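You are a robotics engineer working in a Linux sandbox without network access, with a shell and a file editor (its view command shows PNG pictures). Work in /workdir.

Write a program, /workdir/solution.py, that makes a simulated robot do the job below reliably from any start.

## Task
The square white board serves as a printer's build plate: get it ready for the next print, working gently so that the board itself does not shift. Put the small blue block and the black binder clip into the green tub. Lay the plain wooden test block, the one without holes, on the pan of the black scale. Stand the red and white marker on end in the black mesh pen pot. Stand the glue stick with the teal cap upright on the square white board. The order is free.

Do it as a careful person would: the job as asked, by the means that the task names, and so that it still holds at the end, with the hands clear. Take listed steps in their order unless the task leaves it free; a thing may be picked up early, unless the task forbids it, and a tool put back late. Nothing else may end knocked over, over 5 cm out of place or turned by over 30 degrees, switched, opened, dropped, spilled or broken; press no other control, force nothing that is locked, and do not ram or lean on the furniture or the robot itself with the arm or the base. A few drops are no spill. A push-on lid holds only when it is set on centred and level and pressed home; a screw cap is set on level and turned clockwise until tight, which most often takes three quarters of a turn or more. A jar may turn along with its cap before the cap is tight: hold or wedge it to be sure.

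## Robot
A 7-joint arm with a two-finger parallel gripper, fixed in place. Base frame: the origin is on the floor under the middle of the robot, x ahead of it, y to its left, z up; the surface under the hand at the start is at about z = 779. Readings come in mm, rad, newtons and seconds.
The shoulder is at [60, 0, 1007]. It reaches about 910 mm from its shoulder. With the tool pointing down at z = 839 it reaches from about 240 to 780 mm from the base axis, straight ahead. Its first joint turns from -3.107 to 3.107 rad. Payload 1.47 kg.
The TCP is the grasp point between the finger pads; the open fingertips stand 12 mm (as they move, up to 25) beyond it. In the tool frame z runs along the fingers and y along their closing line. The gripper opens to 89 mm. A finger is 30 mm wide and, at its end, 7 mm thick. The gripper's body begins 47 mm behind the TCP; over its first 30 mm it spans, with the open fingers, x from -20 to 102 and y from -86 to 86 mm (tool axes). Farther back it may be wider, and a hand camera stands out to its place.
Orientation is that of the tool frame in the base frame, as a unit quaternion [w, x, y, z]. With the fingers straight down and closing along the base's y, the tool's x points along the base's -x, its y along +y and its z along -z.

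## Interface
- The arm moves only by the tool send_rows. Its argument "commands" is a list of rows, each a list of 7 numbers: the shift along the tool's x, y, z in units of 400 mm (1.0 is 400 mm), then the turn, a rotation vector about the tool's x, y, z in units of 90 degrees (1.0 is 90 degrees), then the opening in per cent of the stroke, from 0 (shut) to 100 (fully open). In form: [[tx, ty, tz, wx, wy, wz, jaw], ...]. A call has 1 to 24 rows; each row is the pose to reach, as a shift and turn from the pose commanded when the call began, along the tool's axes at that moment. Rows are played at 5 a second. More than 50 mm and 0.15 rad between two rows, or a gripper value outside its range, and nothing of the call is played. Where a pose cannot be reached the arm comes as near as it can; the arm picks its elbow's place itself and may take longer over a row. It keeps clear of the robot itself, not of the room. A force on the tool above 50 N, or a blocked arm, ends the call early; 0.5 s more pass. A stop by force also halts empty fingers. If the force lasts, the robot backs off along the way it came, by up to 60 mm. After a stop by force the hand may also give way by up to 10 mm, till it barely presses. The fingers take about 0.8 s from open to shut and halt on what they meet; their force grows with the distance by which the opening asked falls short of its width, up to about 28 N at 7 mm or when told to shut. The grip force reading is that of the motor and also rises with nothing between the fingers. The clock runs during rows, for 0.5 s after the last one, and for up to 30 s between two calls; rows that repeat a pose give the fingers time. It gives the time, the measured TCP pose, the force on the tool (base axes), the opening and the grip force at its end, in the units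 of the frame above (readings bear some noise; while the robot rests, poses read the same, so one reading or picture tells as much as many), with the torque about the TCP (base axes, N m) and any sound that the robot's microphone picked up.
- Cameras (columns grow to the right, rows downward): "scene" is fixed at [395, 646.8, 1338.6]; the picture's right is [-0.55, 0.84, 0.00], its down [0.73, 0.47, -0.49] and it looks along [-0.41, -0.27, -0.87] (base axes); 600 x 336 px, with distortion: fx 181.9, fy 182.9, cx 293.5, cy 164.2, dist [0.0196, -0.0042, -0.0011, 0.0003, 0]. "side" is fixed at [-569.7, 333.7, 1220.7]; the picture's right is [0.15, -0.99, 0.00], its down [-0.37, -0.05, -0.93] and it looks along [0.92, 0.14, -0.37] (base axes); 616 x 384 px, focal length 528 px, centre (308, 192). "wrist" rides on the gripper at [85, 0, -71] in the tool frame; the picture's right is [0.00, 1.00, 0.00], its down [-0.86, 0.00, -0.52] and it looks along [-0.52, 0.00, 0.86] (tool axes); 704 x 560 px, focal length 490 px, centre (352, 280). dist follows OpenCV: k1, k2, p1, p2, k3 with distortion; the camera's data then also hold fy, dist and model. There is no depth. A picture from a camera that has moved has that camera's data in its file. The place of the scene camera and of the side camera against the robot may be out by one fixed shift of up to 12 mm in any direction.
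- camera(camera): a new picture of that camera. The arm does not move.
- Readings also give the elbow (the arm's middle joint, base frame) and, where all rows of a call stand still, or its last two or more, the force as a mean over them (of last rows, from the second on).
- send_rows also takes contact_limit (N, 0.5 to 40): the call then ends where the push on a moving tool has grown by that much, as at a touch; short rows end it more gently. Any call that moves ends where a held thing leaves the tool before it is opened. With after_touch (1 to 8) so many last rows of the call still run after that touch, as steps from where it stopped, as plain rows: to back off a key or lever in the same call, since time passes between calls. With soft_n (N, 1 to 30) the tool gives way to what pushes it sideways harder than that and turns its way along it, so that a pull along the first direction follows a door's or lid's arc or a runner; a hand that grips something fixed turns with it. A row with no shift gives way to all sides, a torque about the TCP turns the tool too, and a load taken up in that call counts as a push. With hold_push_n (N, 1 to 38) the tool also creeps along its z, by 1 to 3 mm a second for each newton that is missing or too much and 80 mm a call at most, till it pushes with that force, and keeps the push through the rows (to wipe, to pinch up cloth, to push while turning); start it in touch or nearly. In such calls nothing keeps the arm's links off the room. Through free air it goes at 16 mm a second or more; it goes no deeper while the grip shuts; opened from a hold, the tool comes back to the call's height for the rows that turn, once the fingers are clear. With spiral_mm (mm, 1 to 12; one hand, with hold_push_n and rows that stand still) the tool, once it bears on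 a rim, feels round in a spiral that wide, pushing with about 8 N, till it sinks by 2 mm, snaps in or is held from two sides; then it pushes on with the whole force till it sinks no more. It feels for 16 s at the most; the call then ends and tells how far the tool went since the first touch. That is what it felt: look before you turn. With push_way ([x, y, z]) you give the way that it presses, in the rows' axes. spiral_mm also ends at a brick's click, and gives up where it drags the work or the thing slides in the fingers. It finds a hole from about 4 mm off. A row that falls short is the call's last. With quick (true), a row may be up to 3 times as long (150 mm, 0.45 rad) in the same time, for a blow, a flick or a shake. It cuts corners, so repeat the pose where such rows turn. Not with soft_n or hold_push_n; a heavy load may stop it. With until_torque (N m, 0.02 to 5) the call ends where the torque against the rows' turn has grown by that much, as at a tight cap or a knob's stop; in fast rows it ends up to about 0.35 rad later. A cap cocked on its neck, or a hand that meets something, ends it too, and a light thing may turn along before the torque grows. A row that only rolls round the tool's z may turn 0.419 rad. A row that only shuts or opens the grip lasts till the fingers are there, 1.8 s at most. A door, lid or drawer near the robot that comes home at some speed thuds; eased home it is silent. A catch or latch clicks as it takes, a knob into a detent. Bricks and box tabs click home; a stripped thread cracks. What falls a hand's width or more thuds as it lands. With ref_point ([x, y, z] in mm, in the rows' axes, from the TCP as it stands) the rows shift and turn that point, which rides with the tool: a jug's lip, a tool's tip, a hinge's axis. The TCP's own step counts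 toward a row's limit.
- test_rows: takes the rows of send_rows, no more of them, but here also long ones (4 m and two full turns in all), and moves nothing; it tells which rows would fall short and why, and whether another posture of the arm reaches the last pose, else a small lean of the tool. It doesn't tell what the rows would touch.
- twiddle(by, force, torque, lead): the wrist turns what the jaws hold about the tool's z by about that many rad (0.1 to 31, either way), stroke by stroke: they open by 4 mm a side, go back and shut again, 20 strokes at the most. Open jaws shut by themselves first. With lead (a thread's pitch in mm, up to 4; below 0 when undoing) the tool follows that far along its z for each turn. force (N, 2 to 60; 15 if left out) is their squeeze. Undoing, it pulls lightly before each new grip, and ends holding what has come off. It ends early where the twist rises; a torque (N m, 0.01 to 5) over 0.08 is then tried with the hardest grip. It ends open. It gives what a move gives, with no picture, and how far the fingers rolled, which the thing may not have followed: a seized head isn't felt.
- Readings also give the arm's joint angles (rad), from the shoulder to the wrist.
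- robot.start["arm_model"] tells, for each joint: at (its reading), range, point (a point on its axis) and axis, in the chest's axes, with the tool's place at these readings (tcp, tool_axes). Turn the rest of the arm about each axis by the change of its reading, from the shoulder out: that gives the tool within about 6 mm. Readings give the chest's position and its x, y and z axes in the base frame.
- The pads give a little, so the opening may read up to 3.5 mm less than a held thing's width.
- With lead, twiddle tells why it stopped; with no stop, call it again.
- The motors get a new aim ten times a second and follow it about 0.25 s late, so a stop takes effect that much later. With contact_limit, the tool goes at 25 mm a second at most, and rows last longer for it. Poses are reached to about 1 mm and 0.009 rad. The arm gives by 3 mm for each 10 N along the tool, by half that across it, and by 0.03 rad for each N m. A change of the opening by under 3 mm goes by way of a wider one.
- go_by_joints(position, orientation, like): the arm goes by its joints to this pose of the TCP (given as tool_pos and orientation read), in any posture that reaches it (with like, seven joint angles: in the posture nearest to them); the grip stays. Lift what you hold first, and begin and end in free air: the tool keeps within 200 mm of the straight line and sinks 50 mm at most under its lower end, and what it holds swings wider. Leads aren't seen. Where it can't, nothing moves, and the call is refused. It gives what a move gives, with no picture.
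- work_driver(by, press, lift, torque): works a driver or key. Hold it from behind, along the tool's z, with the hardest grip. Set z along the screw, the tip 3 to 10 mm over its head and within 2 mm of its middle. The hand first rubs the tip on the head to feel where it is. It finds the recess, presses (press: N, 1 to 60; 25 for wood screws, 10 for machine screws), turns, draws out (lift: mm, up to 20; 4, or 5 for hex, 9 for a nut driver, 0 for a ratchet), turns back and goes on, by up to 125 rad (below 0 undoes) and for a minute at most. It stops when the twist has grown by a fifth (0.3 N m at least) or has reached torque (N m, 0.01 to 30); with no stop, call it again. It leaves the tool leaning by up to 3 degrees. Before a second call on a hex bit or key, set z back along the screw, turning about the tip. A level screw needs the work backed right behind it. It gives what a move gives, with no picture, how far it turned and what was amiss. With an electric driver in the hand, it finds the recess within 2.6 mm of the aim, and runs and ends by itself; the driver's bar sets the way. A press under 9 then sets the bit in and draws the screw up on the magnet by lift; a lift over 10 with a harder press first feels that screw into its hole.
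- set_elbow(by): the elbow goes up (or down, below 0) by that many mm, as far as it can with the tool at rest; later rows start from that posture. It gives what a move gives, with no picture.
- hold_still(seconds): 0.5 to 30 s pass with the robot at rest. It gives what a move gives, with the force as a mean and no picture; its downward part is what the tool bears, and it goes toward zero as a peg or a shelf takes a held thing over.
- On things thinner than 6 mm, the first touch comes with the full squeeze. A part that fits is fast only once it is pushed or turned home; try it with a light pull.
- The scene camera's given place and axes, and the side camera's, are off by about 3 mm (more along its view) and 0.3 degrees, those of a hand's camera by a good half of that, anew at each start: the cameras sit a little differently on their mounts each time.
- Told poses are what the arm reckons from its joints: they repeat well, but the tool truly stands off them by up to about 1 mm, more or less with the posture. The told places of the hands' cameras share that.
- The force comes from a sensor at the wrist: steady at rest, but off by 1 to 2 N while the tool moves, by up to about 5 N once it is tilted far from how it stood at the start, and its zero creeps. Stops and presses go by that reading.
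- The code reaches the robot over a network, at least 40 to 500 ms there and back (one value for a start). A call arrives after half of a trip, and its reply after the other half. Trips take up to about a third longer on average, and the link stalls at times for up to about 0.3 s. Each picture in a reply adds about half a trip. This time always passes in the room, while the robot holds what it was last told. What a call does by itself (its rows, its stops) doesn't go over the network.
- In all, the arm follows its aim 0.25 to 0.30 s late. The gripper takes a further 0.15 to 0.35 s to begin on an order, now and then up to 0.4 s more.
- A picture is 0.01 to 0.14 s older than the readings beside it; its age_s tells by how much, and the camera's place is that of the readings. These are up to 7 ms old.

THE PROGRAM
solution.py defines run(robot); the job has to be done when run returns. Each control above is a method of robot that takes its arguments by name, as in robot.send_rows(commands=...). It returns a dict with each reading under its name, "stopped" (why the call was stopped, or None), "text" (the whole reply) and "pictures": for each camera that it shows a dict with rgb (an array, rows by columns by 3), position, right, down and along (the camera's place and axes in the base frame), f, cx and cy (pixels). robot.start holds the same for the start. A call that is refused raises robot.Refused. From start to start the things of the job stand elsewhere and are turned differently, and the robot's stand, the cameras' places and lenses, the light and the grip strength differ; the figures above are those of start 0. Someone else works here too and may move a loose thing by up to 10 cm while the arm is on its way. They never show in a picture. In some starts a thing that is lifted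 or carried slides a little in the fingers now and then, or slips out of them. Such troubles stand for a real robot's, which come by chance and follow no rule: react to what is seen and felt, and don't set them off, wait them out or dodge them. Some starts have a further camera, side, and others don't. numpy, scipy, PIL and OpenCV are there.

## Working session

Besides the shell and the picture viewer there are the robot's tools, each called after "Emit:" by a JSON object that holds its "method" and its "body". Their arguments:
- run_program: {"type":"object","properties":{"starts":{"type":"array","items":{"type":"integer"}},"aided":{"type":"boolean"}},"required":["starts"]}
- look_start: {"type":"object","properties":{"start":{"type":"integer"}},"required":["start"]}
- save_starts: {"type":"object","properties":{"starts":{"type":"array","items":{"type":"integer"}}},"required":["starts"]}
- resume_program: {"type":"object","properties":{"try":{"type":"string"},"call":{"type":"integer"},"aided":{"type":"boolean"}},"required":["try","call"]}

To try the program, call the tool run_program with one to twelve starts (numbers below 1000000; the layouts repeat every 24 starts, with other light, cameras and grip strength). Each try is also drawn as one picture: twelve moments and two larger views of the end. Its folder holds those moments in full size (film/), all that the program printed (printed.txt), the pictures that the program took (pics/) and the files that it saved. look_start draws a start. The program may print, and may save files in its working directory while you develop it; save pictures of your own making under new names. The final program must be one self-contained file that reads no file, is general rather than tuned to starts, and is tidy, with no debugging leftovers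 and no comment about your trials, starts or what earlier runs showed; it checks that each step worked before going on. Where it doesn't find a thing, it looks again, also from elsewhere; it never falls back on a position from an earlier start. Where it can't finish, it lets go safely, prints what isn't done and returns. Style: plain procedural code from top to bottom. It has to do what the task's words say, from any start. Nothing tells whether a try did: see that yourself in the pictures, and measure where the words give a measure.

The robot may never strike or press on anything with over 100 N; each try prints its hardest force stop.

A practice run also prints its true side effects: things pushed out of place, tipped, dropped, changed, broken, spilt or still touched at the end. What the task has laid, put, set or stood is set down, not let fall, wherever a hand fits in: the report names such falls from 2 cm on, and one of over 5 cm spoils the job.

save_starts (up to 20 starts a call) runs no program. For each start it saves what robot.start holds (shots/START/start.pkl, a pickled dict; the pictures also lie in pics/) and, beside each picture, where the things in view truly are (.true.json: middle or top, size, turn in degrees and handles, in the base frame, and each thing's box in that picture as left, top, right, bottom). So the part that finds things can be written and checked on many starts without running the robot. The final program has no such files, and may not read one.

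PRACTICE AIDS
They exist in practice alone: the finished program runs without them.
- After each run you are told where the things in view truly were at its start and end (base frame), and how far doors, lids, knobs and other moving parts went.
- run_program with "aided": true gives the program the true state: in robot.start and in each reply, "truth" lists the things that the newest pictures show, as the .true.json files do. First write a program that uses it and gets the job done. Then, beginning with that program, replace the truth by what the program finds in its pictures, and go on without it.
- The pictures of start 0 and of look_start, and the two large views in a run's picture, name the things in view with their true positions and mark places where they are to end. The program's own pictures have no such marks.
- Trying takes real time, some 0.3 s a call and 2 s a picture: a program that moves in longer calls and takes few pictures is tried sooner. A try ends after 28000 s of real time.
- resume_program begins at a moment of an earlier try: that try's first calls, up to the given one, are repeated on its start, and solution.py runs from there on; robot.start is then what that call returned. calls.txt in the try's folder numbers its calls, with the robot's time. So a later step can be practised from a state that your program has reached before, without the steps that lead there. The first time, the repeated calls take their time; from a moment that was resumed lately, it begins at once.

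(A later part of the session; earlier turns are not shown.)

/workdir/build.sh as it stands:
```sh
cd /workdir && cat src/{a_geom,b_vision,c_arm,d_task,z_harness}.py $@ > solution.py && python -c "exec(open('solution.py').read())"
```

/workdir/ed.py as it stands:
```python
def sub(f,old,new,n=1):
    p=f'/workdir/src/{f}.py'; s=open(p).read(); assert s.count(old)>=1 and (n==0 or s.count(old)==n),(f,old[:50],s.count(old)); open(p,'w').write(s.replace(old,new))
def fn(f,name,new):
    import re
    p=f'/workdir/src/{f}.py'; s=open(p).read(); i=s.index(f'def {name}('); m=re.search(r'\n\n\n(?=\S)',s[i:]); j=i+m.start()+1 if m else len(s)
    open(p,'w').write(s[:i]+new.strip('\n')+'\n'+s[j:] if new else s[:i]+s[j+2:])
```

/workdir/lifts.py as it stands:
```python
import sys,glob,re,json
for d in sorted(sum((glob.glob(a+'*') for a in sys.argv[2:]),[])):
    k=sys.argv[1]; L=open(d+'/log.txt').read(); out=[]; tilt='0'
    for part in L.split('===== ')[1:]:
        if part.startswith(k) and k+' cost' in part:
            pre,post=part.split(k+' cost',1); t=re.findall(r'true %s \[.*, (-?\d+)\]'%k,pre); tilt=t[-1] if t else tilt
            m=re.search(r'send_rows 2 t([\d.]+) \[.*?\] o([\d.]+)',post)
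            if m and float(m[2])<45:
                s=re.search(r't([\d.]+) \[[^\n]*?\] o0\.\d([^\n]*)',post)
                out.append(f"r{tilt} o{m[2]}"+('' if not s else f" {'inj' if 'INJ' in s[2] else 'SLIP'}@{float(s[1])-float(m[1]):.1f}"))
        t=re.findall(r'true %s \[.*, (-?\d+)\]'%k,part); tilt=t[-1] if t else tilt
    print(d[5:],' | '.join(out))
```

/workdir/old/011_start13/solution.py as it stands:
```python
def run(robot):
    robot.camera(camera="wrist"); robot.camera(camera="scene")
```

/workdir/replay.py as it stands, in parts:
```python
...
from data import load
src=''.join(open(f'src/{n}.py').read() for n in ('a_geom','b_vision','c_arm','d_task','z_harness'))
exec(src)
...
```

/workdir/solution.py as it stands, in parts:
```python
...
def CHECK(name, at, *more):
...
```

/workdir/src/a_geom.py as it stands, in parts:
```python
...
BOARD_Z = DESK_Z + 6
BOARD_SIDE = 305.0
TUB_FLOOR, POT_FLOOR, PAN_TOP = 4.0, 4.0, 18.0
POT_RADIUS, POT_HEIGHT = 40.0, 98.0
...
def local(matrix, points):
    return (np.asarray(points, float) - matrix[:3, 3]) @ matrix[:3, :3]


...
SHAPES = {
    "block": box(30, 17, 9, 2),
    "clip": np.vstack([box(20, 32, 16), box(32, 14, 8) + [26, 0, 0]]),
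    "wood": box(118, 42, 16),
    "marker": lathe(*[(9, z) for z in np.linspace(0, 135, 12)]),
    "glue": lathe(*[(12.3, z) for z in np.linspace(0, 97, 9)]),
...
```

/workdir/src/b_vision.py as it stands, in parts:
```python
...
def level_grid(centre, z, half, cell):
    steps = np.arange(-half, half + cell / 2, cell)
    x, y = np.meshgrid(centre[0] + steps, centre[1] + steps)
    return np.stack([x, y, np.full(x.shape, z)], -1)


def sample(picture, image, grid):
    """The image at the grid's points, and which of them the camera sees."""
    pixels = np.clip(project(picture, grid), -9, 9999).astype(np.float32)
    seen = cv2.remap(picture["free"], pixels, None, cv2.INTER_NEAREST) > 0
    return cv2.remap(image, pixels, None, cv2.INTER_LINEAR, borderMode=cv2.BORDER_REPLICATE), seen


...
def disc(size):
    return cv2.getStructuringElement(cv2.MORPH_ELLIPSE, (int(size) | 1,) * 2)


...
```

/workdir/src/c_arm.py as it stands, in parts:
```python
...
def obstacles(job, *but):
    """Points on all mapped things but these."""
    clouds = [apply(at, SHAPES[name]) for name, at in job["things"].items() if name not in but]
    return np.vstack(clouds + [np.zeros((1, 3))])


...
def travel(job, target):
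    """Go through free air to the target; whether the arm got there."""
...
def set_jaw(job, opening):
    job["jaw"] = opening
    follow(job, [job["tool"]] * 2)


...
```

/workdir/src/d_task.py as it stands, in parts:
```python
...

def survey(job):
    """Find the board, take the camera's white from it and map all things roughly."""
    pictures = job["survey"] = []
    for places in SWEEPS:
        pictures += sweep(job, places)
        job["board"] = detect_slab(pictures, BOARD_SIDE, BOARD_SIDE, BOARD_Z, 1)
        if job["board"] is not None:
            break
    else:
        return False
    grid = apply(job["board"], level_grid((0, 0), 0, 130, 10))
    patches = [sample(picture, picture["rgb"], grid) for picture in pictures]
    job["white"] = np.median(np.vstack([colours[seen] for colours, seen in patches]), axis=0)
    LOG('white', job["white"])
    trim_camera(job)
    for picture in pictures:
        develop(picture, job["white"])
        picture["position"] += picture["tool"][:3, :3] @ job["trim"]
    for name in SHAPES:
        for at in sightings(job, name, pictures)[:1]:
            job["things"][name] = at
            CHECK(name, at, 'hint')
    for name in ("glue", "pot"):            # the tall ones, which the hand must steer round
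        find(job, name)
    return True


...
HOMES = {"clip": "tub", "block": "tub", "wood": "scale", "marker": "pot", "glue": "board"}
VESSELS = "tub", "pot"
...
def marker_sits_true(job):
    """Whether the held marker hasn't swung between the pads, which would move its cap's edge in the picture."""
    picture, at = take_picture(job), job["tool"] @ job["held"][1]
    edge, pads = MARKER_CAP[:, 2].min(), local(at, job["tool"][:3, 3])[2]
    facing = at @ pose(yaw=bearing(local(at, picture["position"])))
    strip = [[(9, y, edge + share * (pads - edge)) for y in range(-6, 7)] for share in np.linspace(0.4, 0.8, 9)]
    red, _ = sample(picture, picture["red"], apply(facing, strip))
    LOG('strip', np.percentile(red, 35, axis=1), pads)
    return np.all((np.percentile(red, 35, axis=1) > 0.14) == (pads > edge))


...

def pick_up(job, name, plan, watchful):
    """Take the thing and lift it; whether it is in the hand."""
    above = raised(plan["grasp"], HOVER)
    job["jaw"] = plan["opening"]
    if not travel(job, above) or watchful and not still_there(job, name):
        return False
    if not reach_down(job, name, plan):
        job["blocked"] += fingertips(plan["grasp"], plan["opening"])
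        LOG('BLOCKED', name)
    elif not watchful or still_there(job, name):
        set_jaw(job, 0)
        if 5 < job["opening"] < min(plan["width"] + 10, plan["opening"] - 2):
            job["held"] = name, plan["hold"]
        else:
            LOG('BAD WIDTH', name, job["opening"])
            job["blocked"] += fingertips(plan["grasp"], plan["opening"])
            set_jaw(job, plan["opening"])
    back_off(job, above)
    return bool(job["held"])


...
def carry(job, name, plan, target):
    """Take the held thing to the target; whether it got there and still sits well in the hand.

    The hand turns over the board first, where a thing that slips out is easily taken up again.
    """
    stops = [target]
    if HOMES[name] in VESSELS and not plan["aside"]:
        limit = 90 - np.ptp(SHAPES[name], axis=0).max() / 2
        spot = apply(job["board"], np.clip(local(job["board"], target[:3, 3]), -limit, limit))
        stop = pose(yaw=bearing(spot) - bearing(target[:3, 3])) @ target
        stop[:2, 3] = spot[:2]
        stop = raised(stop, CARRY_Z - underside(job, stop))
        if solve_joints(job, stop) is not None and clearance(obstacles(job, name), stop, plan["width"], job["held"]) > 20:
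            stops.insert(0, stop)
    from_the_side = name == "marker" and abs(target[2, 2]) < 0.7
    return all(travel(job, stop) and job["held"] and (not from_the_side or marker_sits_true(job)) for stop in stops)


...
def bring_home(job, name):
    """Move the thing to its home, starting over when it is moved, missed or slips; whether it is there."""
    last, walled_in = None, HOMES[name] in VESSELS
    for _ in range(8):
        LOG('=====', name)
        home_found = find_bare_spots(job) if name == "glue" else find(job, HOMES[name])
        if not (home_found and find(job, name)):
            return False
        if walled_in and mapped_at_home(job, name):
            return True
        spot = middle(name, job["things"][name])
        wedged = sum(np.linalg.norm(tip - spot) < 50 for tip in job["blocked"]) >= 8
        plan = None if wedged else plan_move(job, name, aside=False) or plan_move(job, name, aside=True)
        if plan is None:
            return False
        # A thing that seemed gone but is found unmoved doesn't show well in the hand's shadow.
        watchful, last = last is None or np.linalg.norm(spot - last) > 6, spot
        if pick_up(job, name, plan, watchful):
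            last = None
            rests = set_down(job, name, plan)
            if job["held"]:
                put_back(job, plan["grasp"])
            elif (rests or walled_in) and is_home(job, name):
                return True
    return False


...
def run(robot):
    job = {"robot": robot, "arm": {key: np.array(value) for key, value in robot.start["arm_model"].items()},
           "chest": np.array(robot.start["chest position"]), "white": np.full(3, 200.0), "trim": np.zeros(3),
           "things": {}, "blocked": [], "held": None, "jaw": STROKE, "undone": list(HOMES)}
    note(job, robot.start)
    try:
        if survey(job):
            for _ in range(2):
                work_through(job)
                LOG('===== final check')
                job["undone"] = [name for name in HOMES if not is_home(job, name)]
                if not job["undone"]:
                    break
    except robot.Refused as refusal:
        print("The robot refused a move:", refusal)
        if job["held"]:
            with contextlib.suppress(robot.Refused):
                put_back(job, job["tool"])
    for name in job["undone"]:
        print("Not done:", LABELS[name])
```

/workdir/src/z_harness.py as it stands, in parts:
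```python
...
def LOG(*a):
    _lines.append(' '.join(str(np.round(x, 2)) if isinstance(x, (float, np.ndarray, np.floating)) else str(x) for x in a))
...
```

View /workdir/v/a.jpg

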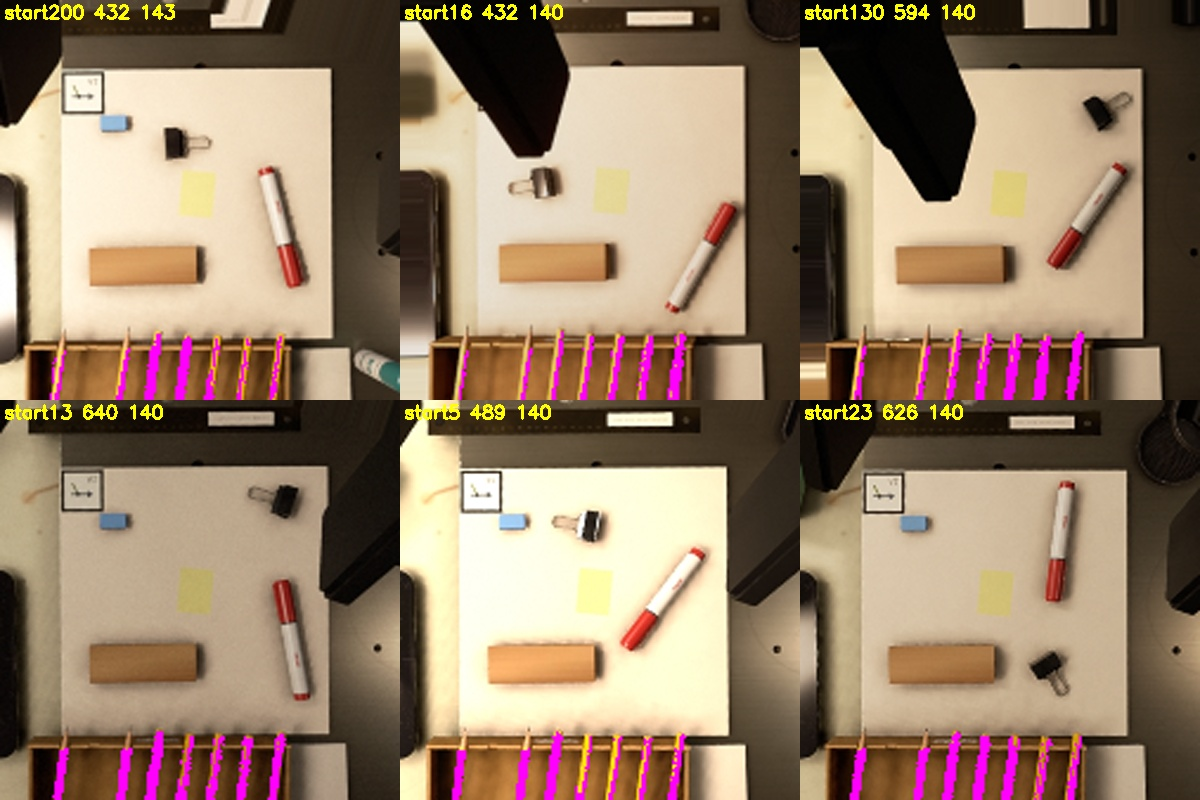

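```bash
cd /workdir && python - <<'EOF'
from ed import *
sub('d_task','''def survey(job):''','''def map_pencils(job):
    """Mark the yellow pencils, which jut out over the board from their rack, as obstacles."""
    grid = level_grid(job["board"][:3, 3], PENCIL_Z, 240, 3)
    votes = np.zeros(grid.shape[:2])
    for picture in job["survey"]:
        yellow = (picture["blue"] < -0.9) & (picture["red"] < 0.45) & (picture["light"] > 3.8)
        share, seen = sample(picture, np.float32(yellow), grid)
        votes += seen * (share - 0.5)
    job["clutter"] = grid[cv2.morphologyEx(np.uint8(votes > 0), cv2.MORPH_GRADIENT, disc(3)) > 0][::2]
    LOG('pencils', len(job["clutter"]), np.abs(local(job["board"], job["clutter"]))[:, :2].max(1).min(initial=999))


def survey(job):''')
sub('d_task','''    for name in SHAPES:
        for at in sightings''','''    map_pencils(job)
    for name in SHAPES:
        for at in sightings''')
sub('d_task','"things": {}, "blocked": [],','"things": {}, "clutter": np.empty((0, 3)), "blocked": [],')
sub('c_arm','''    """Points on all mapped things but these."""''','''    """Points on the robot's foot, on the clutter and on all mapped things but these."""''')
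sub('c_arm','return np.vstack(clouds + [np.zeros((1, 3))])','return np.vstack([np.zeros(3), job["clutter"], *clouds])')
sub('a_geom','''BOARD_SIDE = 305.0
''','''PENCIL_Z = BOARD_Z + 35
BOARD_SIDE = 305.0
''')
sub('d_task','''    LOG('strip', np.percentile(red, 35, axis=1), pads)
    return np.all((np.percentile(red, 35, axis=1) > 0.25) == (pads > edge))'''.replace('0.25','0.14'),'''    palest, reddest = np.percentile(red, [25, 75], axis=1)
    LOG('strip', reddest if pads > edge else palest, pads)
    return reddest.min() > 0.2 if pads > edge else palest.max() < 0.35''')
sub('d_task','''    from_the_side = name == "marker" and abs(target[2, 2]) < 0.7
    return all(travel(job, stop) and job["held"] and (not from_the_side or marker_sits_true(job)) for stop in stops)''','''    may_swing = plan["wary"] and name == "marker" and abs(target[2, 2]) < 0.7
    return all(travel(job, stop) and job["held"] and (not may_swing or marker_sits_true(job)) for stop in stops)''')
sub('d_task','def pick_up(job, name, plan, watchful):','def pick_up(job, name, plan):')
sub('d_task','or watchful and not','or plan["wary"] and not')
sub('d_task','elif not watchful or','elif not plan["wary"] or')
sub('d_task','''        # A thing that seemed gone but is found unmoved doesn't show well in the hand's shadow.
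        watchful, last = last is None or np.linalg.norm(spot - last) > 6, spot
        if pick_up(job, name, plan, watchful):
            last = None
''','''        # If the last attempt was broken off and yet nothing has moved, the light may have fooled a close look.
        plan["wary"], last = last is None or np.linalg.norm(spot - last) > 5, spot
        if pick_up(job, name, plan):
''')
EOF
bash build.sh && echo ok
```

```text
ok
```

Emit:
{"method": "run_program", "body": {"starts": [16,200,207,208,209,210,211,212], "aided": true}}

```text
start 16: the program ran to its end; ended at 451 s after 318 calls; force stops 0; side effects: none; picture: runs/018_start16/film.png
truly, at the start (base frame, mm): small block eraser middle [570.0, 240.0, 789.0], turned -90.0 degrees; small parts tub middle [532.0, 442.0, 787.0], turned -94.0 degrees; binder clip middle [643.0, 238.0, 793.0], turned -9.0 degrees; wooden stop block middle [730.0, 210.0, 793.0], turned -90.0 degrees; kitchen scale pan top [748.0, 440.0, 778.0], turned -90.0 degrees; marker pen middle [726.0, 47.0, 794.0], turned -149.0 degrees; pen pot top [443.0, -48.0, 783.0], turned -166.0 degrees; glue stick middle [543.0, -171.0, 827.0], turned -130.0 degrees; square work board middle [662.0, 149.0, 782.0], turned -89.0 degrees; pen pot middle [443.0, -48.0, 828.0], turned -166.0 degrees; thick black cable middle [433.0, -231.0, 753.0]; thick cable connector middle [634.0, -224.0, 788.0], turned 27.0 degrees; thin lead connector middle [651.0, -321.0, 784.0], turned 30.0 degrees; thin black lead middle [423.0, -353.0, 727.0]; plastic film roll middle [551.0, -501.0, 790.0]
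truly, at the end (base frame, mm): small block eraser middle [533.0, 471.0, 768.0], turned -94.0 degrees; small parts tub middle [532.0, 442.0, 787.0], turned -94.0 degrees; binder clip middle [531.0, 435.0, 772.0], turned 85.0 degrees; wooden stop block middle [748.0, 440.0, 786.0], turned -120.0 degrees; kitchen scale pan top [748.0, 440.0, 778.0], turned -90.0 degrees; marker pen middle [436.0, -54.0, 850.0], turned 56.0 degrees; pen pot top [443.0, -48.0, 783.0], turned -166.0 degrees; glue stick middle [643.0, 204.0, 833.0], turned -90.0 degrees; square work board middle [662.0, 149.0, 782.0], turned -89.0 degrees; sticky note middle [650.0, 148.0, 785.0], turned -84.0 degrees; unsharpened pencil middle [897.0, 79.0, 820.0], turned -171.0 degrees; unsharpened pencil middle [898.0, 145.0, 820.0], turned -171.0 degrees; steel ruler middle [453.0, 179.0, 780.0], turned -90.0 degrees; unsharpened pencil middle [900.0, 113.0, 820.0], turned -171.0 degrees; unsharpened pencil middle [897.0, 176.0, 820.0], turned -171.0 degrees; pen pot middle [443.0, -48.0, 828.0], turned -166.0 degrees
truly, parts that move: kitchen scale tare button slides from 0 (shut) to 2 (open) mm: -0 at the start, -0 to -0 on the way, -0 at the end; sharpener rotor turns from 0 (shut) to 360 (open) degrees: -0 at the start, -0 to -0 on the way, -0 at the end; bin handle turns from 0 (shut) to 150 (open) degrees: -0 at the start, -0 to -0 on the way, -0 at the end

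start 200: the program ran to its end; ended at 456 s after 309 calls; force stops 0; side effects: none; picture: runs/018_start200/film.png
truly, at the start (base frame, mm): small block eraser middle [198.0, 537.0, 789.0], turned -45.0 degrees; small parts tub middle [14.0, 669.0, 787.0], turned -47.0 degrees; binder clip middle [272.0, 497.0, 793.0], turned -138.0 degrees; wooden stop block middle [332.0, 629.0, 793.0], turned -45.0 degrees; kitchen scale pan top [182.0, 805.0, 778.0], turned -45.0 degrees; marker pen middle [413.0, 492.0, 794.0], turned 32.0 degrees; pen pot top [306.0, 257.0, 783.0], turned -60.0 degrees; glue stick middle [588.0, 532.0, 827.0], turned -121.0 degrees; square work board middle [327.0, 538.0, 782.0], turned -44.0 degrees; pen pot middle [306.0, 257.0, 828.0], turned -60.0 degrees; thick cable connector middle [571.0, 255.0, 788.0], turned 72.0 degrees; thick black cable middle [434.0, 108.0, 753.0]; thin lead connector middle [652.0, 199.0, 784.0], turned 75.0 degrees; sticky note middle [319.0, 529.0, 785.0], turned -39.0 degrees; thin black lead middle [513.0, 14.0, 727.0]
truly, at the end (base frame, mm): small block eraser middle [-4.0, 690.0, 768.0], turned -47.0 degrees; small parts tub middle [14.0, 669.0, 787.0], turned -47.0 degrees; binder clip middle [17.0, 663.0, 772.0], turned -48.0 degrees; wooden stop block middle [183.0, 805.0, 786.0], turned -75.0 degrees; kitchen scale pan top [182.0, 805.0, 778.0], turned -45.0 degrees; marker pen middle [307.0, 250.0, 850.0], turned 115.0 degrees; pen pot top [306.0, 257.0, 783.0], turned -60.0 degrees; glue stick middle [337.0, 586.0, 833.0], turned -101.0 degrees; square work board middle [327.0, 538.0, 782.0], turned -44.0 degrees; sticky note middle [319.0, 529.0, 785.0],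 turned -39.0 degrees; unsharpened pencil middle [543.0, 655.0, 820.0], turned -126.0 degrees; unsharpened pencil middle [521.0, 682.0, 820.0], turned -126.0 degrees; unsharpened pencil middle [496.0, 702.0, 820.0], turned -126.0 degrees; unsharpened pencil middle [474.0, 724.0, 820.0], turned -126.0 degrees; unsharpened pencil middle [449.0, 742.0, 820.0], turned -126.0 degrees; sharpened pencil middle [423.0, 761.0, 820.0], turned -126.0 degrees
truly, parts that move: sharpener rotor turns from 0 (shut) to 360 (open) degrees: -0 at the start, -0 to -0 on the way, -0 at the end; kitchen scale tare button slides from 0 (shut) to 2 (open) mm: -0 at the start, -0 to -0 on the way, -0 at the end

start 207: the program ran to its end; ended at 492 s after 302 calls; force stops 0; side effects: none; picture: runs/018_start207/film.png
truly, at the start (base frame, mm): small block eraser middle [520.0, 240.0, 789.0], turned -90.0 degrees; small parts tub middle [358.0, 466.0, 787.0], turned -14.0 degrees; binder clip middle [490.0, 116.0, 793.0], turned 9.0 degrees; wooden stop block middle [680.0, 210.0, 793.0], turned -90.0 degrees; kitchen scale pan top [698.0, 440.0, 778.0], turned -90.0 degrees; marker pen middle [533.0, 28.0, 794.0], turned -150.0 degrees; pen pot top [370.0, -128.0, 783.0], turned -89.0 degrees; glue stick middle [721.0, -92.0, 827.0], turned 171.0 degrees; square work board middle [612.0, 149.0, 782.0], turned -89.0 degrees; steel ruler middle [403.0, 179.0, 780.0], turned -90.0 degrees; electric pencil sharpener middle [423.0, 641.0, 840.0], turned -96.0 degrees; small barrel plug middle [414.0, 587.0, 781.0], turned -6.0 degrees; shavings bin middle [410.0, 653.0, 859.0], turned -96.0 degrees; kitchen scale tare button middle [594.0, 385.0, 779.0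], slid to -0.0 (shut 0.0, open 2.0)
truly, at the end (base frame, mm): small block eraser middle [329.0, 471.0, 768.0], turned -13.0 degrees; small parts tub middle [358.0, 466.0, 787.0], turned -14.0 degrees; binder clip middle [365.0, 463.0, 772.0], turned -13.0 degrees; wooden stop block middle [698.0, 440.0, 786.0], turned -105.0 degrees; kitchen scale pan top [698.0, 440.0, 778.0], turned -90.0 degrees; marker pen middle [364.0, -133.0, 850.0], turned 56.0 degrees; pen pot top [370.0, -128.0, 783.0], turned -89.0 degrees; glue stick middle [668.0, 176.0, 833.0], turned -165.0 degrees; square work board middle [611.0, 149.0, 782.0], turned -89.0 degrees; sticky note middle [600.0, 148.0, 785.0], turned -84.0 degrees; unsharpened pencil middle [847.0, 79.0, 820.0], turned -171.0 degrees; unsharpened pencil middle [850.0, 113.0, 820.0], turned -171.0 degrees; unsharpened pencil middle [848.0, 145.0, 820.0], turned -171.0 degrees; unsharpened pencil middle [847.0, 176.0, 820.0], turned -171.0 degrees; unsharpened pencil middle [842.0, 207.0, 820.0], turned -171.0 degrees; sharpened pencil middle [837.0, 239.0, 820.0], turned -171.0 degrees
truly, parts that move: kitchen scale tare button slides from 0 (shut) to 2 (open) mm: -0 at the start, -0 to -0 on the way, -0 at the end

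start 208: the program ran to its end; ended at 434 s after 337 calls; force stops 0; side effects: none; picture: runs/018_start208/film.png
truly, at the start (base frame, mm): small block eraser middle [570.0, 240.0, 789.0], turned -90.0 degrees; small parts tub middle [532.0, 442.0, 787.0], turned -94.0 degrees; binder clip middle [643.0, 238.0, 793.0], turned -9.0 degrees; wooden stop block middle [730.0, 210.0, 793.0], turned -90.0 degrees; kitchen scale pan top [748.0, 440.0, 778.0], turned -90.0 degrees; marker pen middle [726.0, 47.0, 794.0], turned -149.0 degrees; pen pot top [443.0, -48.0, 783.0], turned -166.0 degrees; glue stick middle [543.0, -171.0, 827.0], turned -130.0 degrees; square work board middle [662.0, 149.0, 782.0], turned -89.0 degrees; pen pot middle [443.0, -48.0, 828.0], turned -166.0 degrees; steel ruler middle [453.0, 179.0, 780.0], turned -90.0 degrees; thick black cable middle [433.0, -231.0, 753.0]; sticky note middle [650.0, 148.0, 785.0], turned -84.0 degrees; thick cable connector middle [634.0, -224.0, 788.0], turned 27.0 degrees
truly, at the end (base frame, mm): small block eraser middle [535.0, 470.0, 768.0], turned -94.0 degrees; small parts tub middle [532.0, 442.0, 787.0], turned -94.0 degrees; binder clip middle [533.0, 435.0, 772.0], turned 86.0 degrees; wooden stop block middle [750.0, 438.0, 786.0], turned -135.0 degrees; kitchen scale pan top [748.0, 440.0, 778.0], turned -90.0 degrees; marker pen middle [439.0, -53.0, 850.0], turned -144.0 degrees; pen pot top [443.0, -48.0, 783.0], turned -166.0 degrees; glue stick middle [674.0, 100.0, 833.0], turned -89.0 degrees; square work board middle [662.0, 149.0, 782.0], turned -89.0 degrees; sticky note middle [650.0, 148.0, 785.0], turned -84.0 degrees; pen pot middle [443.0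, -48.0, 828.0], turned -166.0 degrees; unsharpened pencil middle [897.0, 79.0, 820.0], turned -171.0 degrees; unsharpened pencil middle [900.0, 113.0, 820.0], turned -171.0 degrees; thick cable connector middle [634.0, -224.0, 788.0], turned 27.0 degrees; unsharpened pencil middle [898.0, 145.0, 820.0], turned -171.0 degrees; unsharpened pencil middle [897.0, 176.0, 820.0], turned -171.0 degrees
truly, parts that move: sharpener rotor turns from 0 (shut) to 360 (open) degrees: -0 at the start, -0 to -0 on the way, -0 at the end; kitchen scale tare button slides from 0 (shut) to 2 (open) mm: -0 at the start, -0 to -0 on the way, -0 at the end

start 209: the program ran to its end; ended at 485 s after 368 calls; force stops 0; side effects: none; picture: runs/018_start209/film.png
truly, at the start (base frame, mm): small block eraser middle [268.0, 538.0, 789.0], turned -45.0 degrees; small parts tub middle [6.0, 590.0, 787.0], turned 97.0 degrees; binder clip middle [343.0, 572.0, 793.0], turned 170.0 degrees; wooden stop block middle [403.0, 629.0, 793.0], turned -45.0 degrees; kitchen scale pan top [253.0, 805.0, 778.0], turned -45.0 degrees; marker pen middle [416.0, 425.0, 794.0], turned 11.0 degrees; pen pot top [484.0, 194.0, 783.0], turned 50.0 degrees; glue stick middle [665.0, 470.0, 827.0], turned -29.0 degrees; square work board middle [398.0, 538.0, 782.0], turned -44.0 degrees; pen pot middle [484.0, 194.0, 828.0], turned 50.0 degrees; thick black cable middle [505.0, 108.0, 753.0]; thick cable connector middle [642.0, 255.0, 788.0], turned 72.0 degrees; thin lead connector middle [722.0, 199.0, 784.0], turned 75.0 degrees; thin black lead middle [584.0, 14.0, 727.0]; steel ruler middle [229.0, 412.0, 780.0], turned -44.0 degrees; sticky note middle [390.0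, 529.0, 785.0], turned -39.0 degrees
truly, at the end (base frame, mm): small block eraser middle [2.0, 618.0, 768.0], turned -83.0 degrees; small parts tub middle [6.0, 591.0, 787.0], turned 97.0 degrees; binder clip middle [8.0, 584.0, 772.0], turned 96.0 degrees; wooden stop block middle [252.0, 803.0, 786.0], turned -90.0 degrees; kitchen scale pan top [253.0, 805.0, 778.0], turned -45.0 degrees; marker pen middle [477.0, 191.0, 850.0], turned 87.0 degrees; pen pot top [484.0, 194.0, 783.0], turned 50.0 degrees; glue stick middle [415.0, 594.0, 833.0], turned -8.0 degrees; square work board middle [397.0, 538.0, 782.0], turned -44.0 degrees; sticky note middle [390.0, 529.0, 785.0], turned -39.0 degrees; unsharpened pencil middle [614.0, 655.0, 820.0], turned -126.0 degrees; unsharpened pencil middle [591.0, 682.0, 820.0], turned -126.0 degrees; unsharpened pencil middle [567.0, 702.0, 820.0], turned -126.0 degrees; unsharpened pencil middle [545.0, 724.0, 820.0], turned -126.0 degrees; unsharpened pencil middle [519.0, 742.0, 820.0], turned -126.0 degrees; sharpened pencil middle [493.0, 761.0, 820.0], turned -126.0 degrees
truly, parts that move: sharpener rotor turns from 0 (shut) to 360 (open) degrees: -0 at the start, -0 to -0 on the way, -0 at the end; kitchen scale tare button slides from 0 (shut) to 2 (open) mm: -0 at the start, -0 to -0 on the way, -0 at the end; bin handle turns from 0 (shut) to 150 (open) degrees: -0 at the start, -0 to -0 on the way, -0 at the end

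start 210: the program ran to its end; ended at 520 s after 321 calls; force stops 0; side effects: none; picture: runs/018_start210/film.png
truly, at the start (base frame, mm): small block eraser middle [470.0, 290.0, 789.0], turned -90.0 degrees; small parts tub middle [422.0, 466.0, 787.0], turned 31.0 degrees; binder clip middle [628.0, 88.0, 793.0], turned -176.0 degrees; wooden stop block middle [630.0, 260.0, 793.0], turned -90.0 degrees; kitchen scale pan top [648.0, 490.0, 778.0], turned -90.0 degrees; marker pen middle [468.0, 84.0, 794.0], turned -166.0 degrees; pen pot top [471.0, -31.0, 783.0], turned -103.0 degrees; glue stick middle [627.0, -9.0, 827.0], turned 110.0 degrees; square work board middle [562.0, 199.0, 782.0], turned -89.0 degrees; pen pot middle [471.0, -31.0, 828.0], turned -103.0 degrees; steel ruler middle [353.0, 229.0, 780.0], turned -90.0 degrees; thick cable connector middle [534.0, -174.0, 788.0], turned 27.0 degrees; thick black cable middle [333.0, -181.0, 753.0]; sticky note middle [550.0, 198.0, 785.0], turned -84.0 degrees; thin lead connector middle [551.0, -271.0, 784.0], turned 30.0 degrees
truly, at the end (base frame, mm): small block eraser middle [446.0, 480.0, 768.0], turned 31.0 degrees; small parts tub middle [422.0, 466.0, 787.0], turned 31.0 degrees; binder clip middle [416.0, 461.0, 772.0], turned 32.0 degrees; wooden stop block middle [649.0, 488.0, 786.0], turned -106.0 degrees; kitchen scale pan top [648.0, 490.0, 778.0], turned -90.0 degrees; marker pen middle [464.0, -38.0, 850.0], turned 54.0 degrees; pen pot top [471.0, -31.0, 783.0], turned -103.0 degrees; glue stick middle [588.0, 147.0, 833.0], turned 126.0 degrees; square work board middle [562.0, 199.0, 782.0], turned -89.0 degrees; pen pot middle [471.0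, -31.0, 828.0], turned -103.0 degrees; sticky note middle [550.0, 198.0, 785.0], turned -84.0 degrees; unsharpened pencil middle [797.0, 129.0, 820.0], turned -171.0 degrees; unsharpened pencil middle [800.0, 163.0, 820.0], turned -171.0 degrees; unsharpened pencil middle [798.0, 195.0, 820.0], turned -171.0 degrees; thick cable connector middle [534.0, -174.0, 788.0], turned 27.0 degrees; unsharpened pencil middle [797.0, 226.0, 820.0], turned -171.0 degrees
truly, parts that move: kitchen scale tare button slides from 0 (shut) to 2 (open) mm: -0 at the start, -0 to -0 on the way, -0 at the end; bin handle turns from 0 (shut) to 150 (open) degrees: -0 at the start, -0 to -0 on the way, -0 at the end

start 211: the program ran to its end; ended at 530 s after 376 calls; force stops 0; side effects: none; picture: runs/018_start211/film.png
truly, at the start (base frame, mm): small block eraser middle [520.0, 240.0, 789.0], turned -90.0 degrees; small parts tub middle [369.0, 440.0, 787.0], turned 88.0 degrees; binder clip middle [512.0, 22.0, 793.0], turned 123.0 degrees; wooden stop block middle [680.0, 210.0, 793.0], turned -90.0 degrees; kitchen scale pan top [698.0, 440.0, 778.0], turned -90.0 degrees; marker pen middle [641.0, 51.0, 794.0], turned -95.0 degrees; pen pot top [529.0, -114.0, 783.0], turned 96.0 degrees; glue stick middle [622.0, -177.0, 827.0], turned -174.0 degrees; square work board middle [612.0, 149.0, 782.0], turned -89.0 degrees; pen pot middle [529.0, -114.0, 828.0], turned 96.0 degrees; thick black cable middle [384.0, -231.0, 753.0]; thick cable connector middle [584.0, -224.0, 788.0], turned 27.0 degrees; steel ruler middle [403.0, 179.0, 780.0], turned -90.0 degrees
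truly, at the end (base frame, mm): small block eraser middle [369.0, 469.0, 768.0], turned -92.0 degrees; small parts tub middle [369.0, 440.0, 787.0], turned 88.0 degrees; binder clip middle [369.0, 432.0, 772.0], turned 88.0 degrees; wooden stop block middle [698.0, 438.0, 786.0], turned -105.0 degrees; kitchen scale pan top [698.0, 440.0, 778.0], turned -90.0 degrees; marker pen middle [520.0, -117.0, 850.0], turned 41.0 degrees; pen pot top [529.0, -114.0, 783.0], turned 96.0 degrees; glue stick middle [590.0, 206.0, 833.0], turned -132.0 degrees; square work board middle [611.0, 149.0, 782.0], turned -89.0 degrees; sticky note middle [600.0, 148.0, 785.0], turned -84.0 degrees; pen pot middle [529.0, -114.0, 828.0], turned 96.0 degrees; unsharpened pencil middle [848.0, 145.0, 820.0], turned -171.0 degrees; unsharpened pencil middle [847.0, 79.0, 820.0], turned -171.0 degrees; unsharpened pencil middle [850.0, 113.0, 820.0], turned -171.0 degrees; steel ruler middle [403.0, 179.0, 780.0], turned -90.0 degrees; unsharpened pencil middle [847.0, 176.0, 820.0], turned -171.0 degrees
truly, parts that move: kitchen scale tare button slides from 0 (shut) to 2 (open) mm: -0 at the start, -0 to -0 on the way, -0 at the end

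start 212: the program ran to its end; ended at 505 s after 300 calls; force stops 0; side effects: none; picture: runs/018_start212/film.png
truly, at the start (base frame, mm): small block eraser middle [570.0, 240.0, 789.0], turned -90.0 degrees; small parts tub middle [404.0, 476.0, 787.0], turned -93.0 degrees; binder clip middle [628.0, 219.0, 793.0], turned -19.0 degrees; wooden stop block middle [730.0, 210.0, 793.0], turned -90.0 degrees; kitchen scale pan top [748.0, 440.0, 778.0], turned -90.0 degrees; marker pen middle [683.0, 19.0, 794.0], turned -15.0 degrees; pen pot top [418.0, -43.0, 783.0], turned 1.0 degrees; glue stick middle [634.0, -103.0, 827.0], turned -169.0 degrees; square work board middle [662.0, 149.0, 782.0], turned -89.0 degrees; steel ruler middle [453.0, 179.0, 780.0], turned -90.0 degrees; pen pot middle [418.0, -43.0, 828.0], turned 1.0 degrees; sticky note middle [650.0, 148.0, 785.0], turned -84.0 degrees; kitchen scale tare button middle [644.0, 385.0, 779.0], slid to -0.0 (shut 0.0, open 2.0)
truly, at the end (base frame, mm): small block eraser middle [406.0, 505.0, 768.0], turned -93.0 degrees; small parts tub middle [404.0, 476.0, 787.0], turned -92.0 degrees; binder clip middle [405.0, 469.0, 772.0], turned 87.0 degrees; wooden stop block middle [750.0, 439.0, 786.0], turned -120.0 degrees; kitchen scale pan top [748.0, 440.0, 778.0], turned -90.0 degrees; marker pen middle [415.0, -51.0, 850.0], turned 71.0 degrees; pen pot top [418.0, -43.0, 783.0], turned 1.0 degrees; glue stick middle [640.0, 207.0, 833.0], turned -138.0 degrees; square work board middle [662.0, 149.0, 782.0], turned -89.0 degrees; sticky note middle [650.0, 148.0, 785.0], turned -84.0 degrees; steel ruler middle [453.0, 179.0, 780.0], turned -90.0 degrees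; unsharpened pencil middle [898.0, 145.0, 820.0], turned -171.0 degrees; unsharpened pencil middle [897.0, 79.0, 820.0], turned -171.0 degrees; unsharpened pencil middle [900.0, 113.0, 820.0], turned -171.0 degrees; unsharpened pencil middle [897.0, 176.0, 820.0], turned -171.0 degrees; unsharpened pencil middle [892.0, 207.0, 820.0], turned -171.0 degrees
truly, parts that move: kitchen scale tare button slides from 0 (shut) to 2 (open) mm: -0 at the start, -0 to -0 on the way, -0 at the end
```

```bash
cd /workdir && python judge.py runs/018 420; grep -h "^pencils\|^cpu" runs/018*/log.txt | paste - - ; cp -r src src_v3; cat > final.py <<'EOF'
"""build the tidy program: no harness, no LOG/CHECK lines"""
import re,ast
s=''.join(open(f'src/{n}.py').read() for n in ('a_geom','b_vision','c_arm','d_task'))
s=re.sub(r'(?m)^ *(LOG|CHECK)\(.*\n','',s); ast.parse(s); assert 'LOG' not in s and 'CHECK' not in s
open('solution.py','w').write(s); exec(s)
L=s.split('\n'); print(len(L),'lines;',[(i+1,len(l)) for i,l in enumerate(L) if len(l)>118])
EOF
python final.py; python -m pyflakes solution.py 2>&1 | head; sed -n '/^# -* looking/,$p' solution.py | sed -n '150,460p' | head -5
```

```text
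018_start16 ok 450.8 84 pics ['trim [-0.78  0.54 -0.47] 0.82 0.03'] err 1.6 
018_start200 ok 455.1 85 pics ['trim [ 0.1  -0.89  0.06] 0.85 0.06'] err 1.2 
018_start207 ok 491.3 82 pics ['trim [ 0.06 -0.24  0.03] 0.79 0.04'] err 1.2 
018_start208 ok 433.4 92 pics ['trim [-1.15  0.17 -0.68] 0.82 0.04'] err 1.4 
    GONE marker -0.0 | SLIP glue
018_start209 ok 484.8 98 pics ['trim [0.55 1.07 0.34] 0.83 0.07'] err 1.3 
    SLIP block | NOT CARRIED block | BAD WIDTH block 0.0 | SLIP marker | NOT CARRIED marker
018_start210 ok 519.6 89 pics ['trim [ 0.52 -0.84  0.31] 0.72 0.06'] err 1.5 
    GONE clip -0.0
018_start211 ok 530.1 101 pics ['trim [-0.06  0.24 -0.03] 0.84 0.02'] err 1.1 
    SLIP block | NOT CARRIED block | SLIP glue | NOT CARRIED glue
018_start212 ok 504.1 82 pics ['trim [-0.55  2.42 -0.34] 0.85 0.03'] err 0.9 
pencils 407 144.0	cpu 36.47
pencils 494 140.48	cpu 36.94
pencils 449 138.0	cpu 36.89
pencils 449 141.0	cpu 42.43
pencils 514 140.48	cpu 47.15
pencils 392 141.0	cpu 42.45
pencils 434 141.0	cpu 48.58
pencils 423 144.0	cpu 37.57
1318 lines; [(263, 119), (331, 119), (553, 125), (732, 124), (1057, 123), (1235, 122), (1302, 120)]
python3.13: No module named pyflakes
            return True
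    return False


def map_pencils(job):
```

```bash
cd /workdir && n=$(grep -n "BAD WIDTH" runs/018_start209/log.txt | head -1 | cut -d: -f1); sed -n "$((n-13)),$((n+2))p" runs/018_start209/log.txt | cut -c1-130; python lifts.py marker runs/018 | paste - - - -; grep -h -B6 -A1 "SLIP glue" runs/018_start208/log.txt runs/018_start211/log.txt | cut -c1-110
```

```text
  #144 send_rows 10 t195.9 [254.2, 503.1, 978.1] o88.8 F[0.1, -0.1, -0.1] q[1.3, -0.1, -0.1, 2.3, 0.0, 0.4, -0.0]  
  #145 camera pic40
  #147 send_rows 7 t198.3 [338.4, 481.5, 985.7] o88.8 F[0.1, 0.1, -0.6] q[1.1, 0.1, -0.3, 2.1, 0.9, 0.8, -1.0]  
  #148 camera pic41
found block [267. 536. 790.] err [-1.3, -0.2, 0.0] 0 0.28 24
block cost 255.27 lean/roll [0. 0.] 36.97
  #150 send_rows 24 t208.6 [268.9, 531.8, 877.1] o37.0 F[0.0, 0.0, 0.0] q[1.7, 0.5, -0.6, 1.7, 0.3, 1.0, 1.6]  
  #152 send_rows 4 t210.1 [265.6, 536.2, 873.4] o37.0 F[-0.1, -0.3, 0.1] q[1.7, 0.5, -0.6, 1.7, 0.3, 1.0, 1.8]  
  #153 send_rows 22 t214.5 [266.9, 536.1, 809.4] o37.0 F[0.0, -0.1, 0.8] q[1.7, 0.6, -0.5, 1.8, 0.4, 0.9, 1.7] stopped in row 11: 
      true block [325, 481, 789, -45, 0]
touch -1.8
  #154 send_rows 1 t215.3 [267.0, 535.8, 811.6] o37.0 F[-0.2, 0.0, 0.0] q[1.7, 0.6, -0.5, 1.8, 0.4, 0.9, 1.7]  
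  #155 send_rows 2 t216.9 [266.7, 535.8, 811.7] o0.0 F[0.0, -0.2, -0.1] q[1.7, 0.6, -0.5, 1.8, 0.4, 0.9, 1.7]  
BAD WIDTH block 0.0
  #156 send_rows 2 t218.5 [266.7, 535.8, 811.7] o37.0 F[0.1, -0.2, 0.1] q[1.7, 0.6, -0.5, 1.8, 0.4, 0.9, 1.7]  
  #157 send_rows 4 t219.9 [266.9, 535.5, 872.1] o37.0 F[0.0, -0.3, 0.0] q[1.7, 0.5, -0.6, 1.7, 0.3, 1.0, 1.8]  
018_start16 r0 o16.7	018_start200 r0 o16.9	018_start207 r0 o16.8	018_start208 r162 o16.8
018_start209 r0 o16.8 SLIP@13.2	018_start210 r0 o16.7	018_start211 r0 o16.8	018_start212 r0 o16.8
  #252 send_rows 24 t345.5 [703.5, 172.7, 920.4] o24.8 F[0.5, -0.3, -0.4] q[0.0, 0.8, 0.4, 1.1, -0.3, 1.3, 0.1
      true glue [703, 173, 888, -95, 1]
  #254 send_rows 1 t346.4 [702.7, 174.7, 926.8] o24.8 F[0.1, -0.3, -0.5] q[0.1, 0.8, 0.4, 1.1, -0.3, 1.3, 0.1]
      true glue [702, 174, 894, -95, 0]
  #255 send_rows 15 t348.2 [702.8, 174.8, 906.1] o0.0 F[0.3, -0.8, 0.5] q[0.0, 0.8, 0.4, 1.1, -0.3, 1.3, 0.1] 
      true glue [705, 169, 833, -88, 0]
SLIP glue
set down glue 40.1
--
still glue 0.31
  #289 send_rows 2 t429.5 [620.9, -177.1, 859.9] o24.4 F[-0.1, 0.4, -0.1] q[-0.7, 0.6, 0.5, 1.7, -0.3, 1.0, 0.
  #290 send_rows 4 t431.0 [620.4, -176.4, 922.4] o24.4 F[0.0, 0.3, -0.7] q[-0.7, 0.5, 0.5, 1.6, -0.2, 1.1, 0.1
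      true glue [622, -177, 890, -174, 0]
  #292 send_rows 24 t436.6 [619.3, 153.8, 920.1] o0.0 F[-0.5, 1.5, 0.0] q[-0.3, 0.5, 0.7, 1.6, -0.4, 1.2, 0.2]
      true glue [619, 71, 833, -147, 0]
SLIP glue
NOT CARRIED glue
```

```bash
cd /workdir && cat > src/z_drop.py <<'EOF'


# ---- practice only: let go high over tub and pot
_touch = touch_down
def touch_down(job, target, beyond):
    if job["held"] and HOMES[job["held"][0]] in VESSELS and not job.get('dropped' + job["held"][0]):
        job['dropped' + job["held"][0]] = True
        held = job["held"]; job["held"] = None
        set_jaw(job, job["opening"] + 10); job["held"] = held; set_jaw(job, 0)
        return True
    return _touch(job, target, beyond)
EOF
bash build.sh src/z_drop.py
```

```text
(no output)
```

Emit:
{"method": "run_program", "body": {"starts": [0], "aided": true}}

```text
start 0: the program ran to its end; ended at 526 s after 361 calls; force stops 0; side effects: none; picture: runs/019_start0/film.png
truly, at the start (base frame, mm): small block eraser middle [198.0, 537.0, 789.0], turned -45.0 degrees; small parts tub middle [15.0, 655.0, 787.0], turned -110.0 degrees; binder clip middle [341.0, 411.0, 793.0], turned -52.0 degrees; wooden stop block middle [332.0, 629.0, 793.0], turned -45.0 degrees; kitchen scale pan top [182.0, 805.0, 778.0], turned -45.0 degrees; marker pen middle [401.0, 532.0, 794.0], turned 36.0 degrees; pen pot top [413.0, 306.0, 783.0], turned 168.0 degrees; glue stick middle [617.0, 485.0, 827.0], turned 158.0 degrees; square work board middle [327.0, 538.0, 782.0], turned -44.0 degrees; steel ruler middle [158.0, 412.0, 780.0], turned -44.0 degrees; sticky note middle [319.0, 529.0, 785.0], turned -39.0 degrees; kitchen scale tare button middle [148.0, 692.0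, 779.0], slid to -0.0 (shut 0.0, open 2.0); pen pot middle [413.0, 306.0, 828.0], turned 168.0 degrees; kitchen scale middle [169.0, 792.0, 769.0], turned -45.0 degrees
truly, at the end (base frame, mm): small block eraser middle [25.0, 680.0, 768.0], turned -102.0 degrees; small parts tub middle [15.0, 655.0, 787.0], turned -110.0 degrees; binder clip middle [8.0, 652.0, 766.0], turned 69.0 degrees; wooden stop block middle [181.0, 804.0, 786.0], turned -75.0 degrees; kitchen scale pan top [182.0, 805.0, 778.0], turned -45.0 degrees; marker pen middle [423.0, 312.0, 848.0], turned 32.0 degrees; pen pot top [413.0, 306.0, 783.0], turned 168.0 degrees; glue stick middle [376.0, 563.0, 833.0], turned 178.0 degrees; square work board middle [327.0, 538.0, 782.0], turned -44.0 degrees; sticky note middle [319.0, 529.0, 785.0], turned -39.0 degrees; unsharpened pencil middle [543.0, 655.0, 820.0], turned -126.0 degrees; pen pot middle [413.0, 306.0, 828.0], turned 168.0 degrees; unsharpened pencil middle [521.0, 682.0, 820.0], turned -126.0 degrees; unsharpened pencil middle [496.0, 702.0, 820.0], turned -126.0 degrees; unsharpened pencil middle [474.0, 724.0, 820.0], turned -126.0 degrees; unsharpened pencil middle [449.0, 742.0, 820.0], turned -126.0 degrees
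truly, parts that move: kitchen scale tare button slides from 0 (shut) to 2 (open) mm: -0 at the start, -0 to -0 on the way, -0 at the end; bin handle turns from 0 (shut) to 150 (open) degrees: -0 at the start, -0 to -0 on the way, -0 at the end
```

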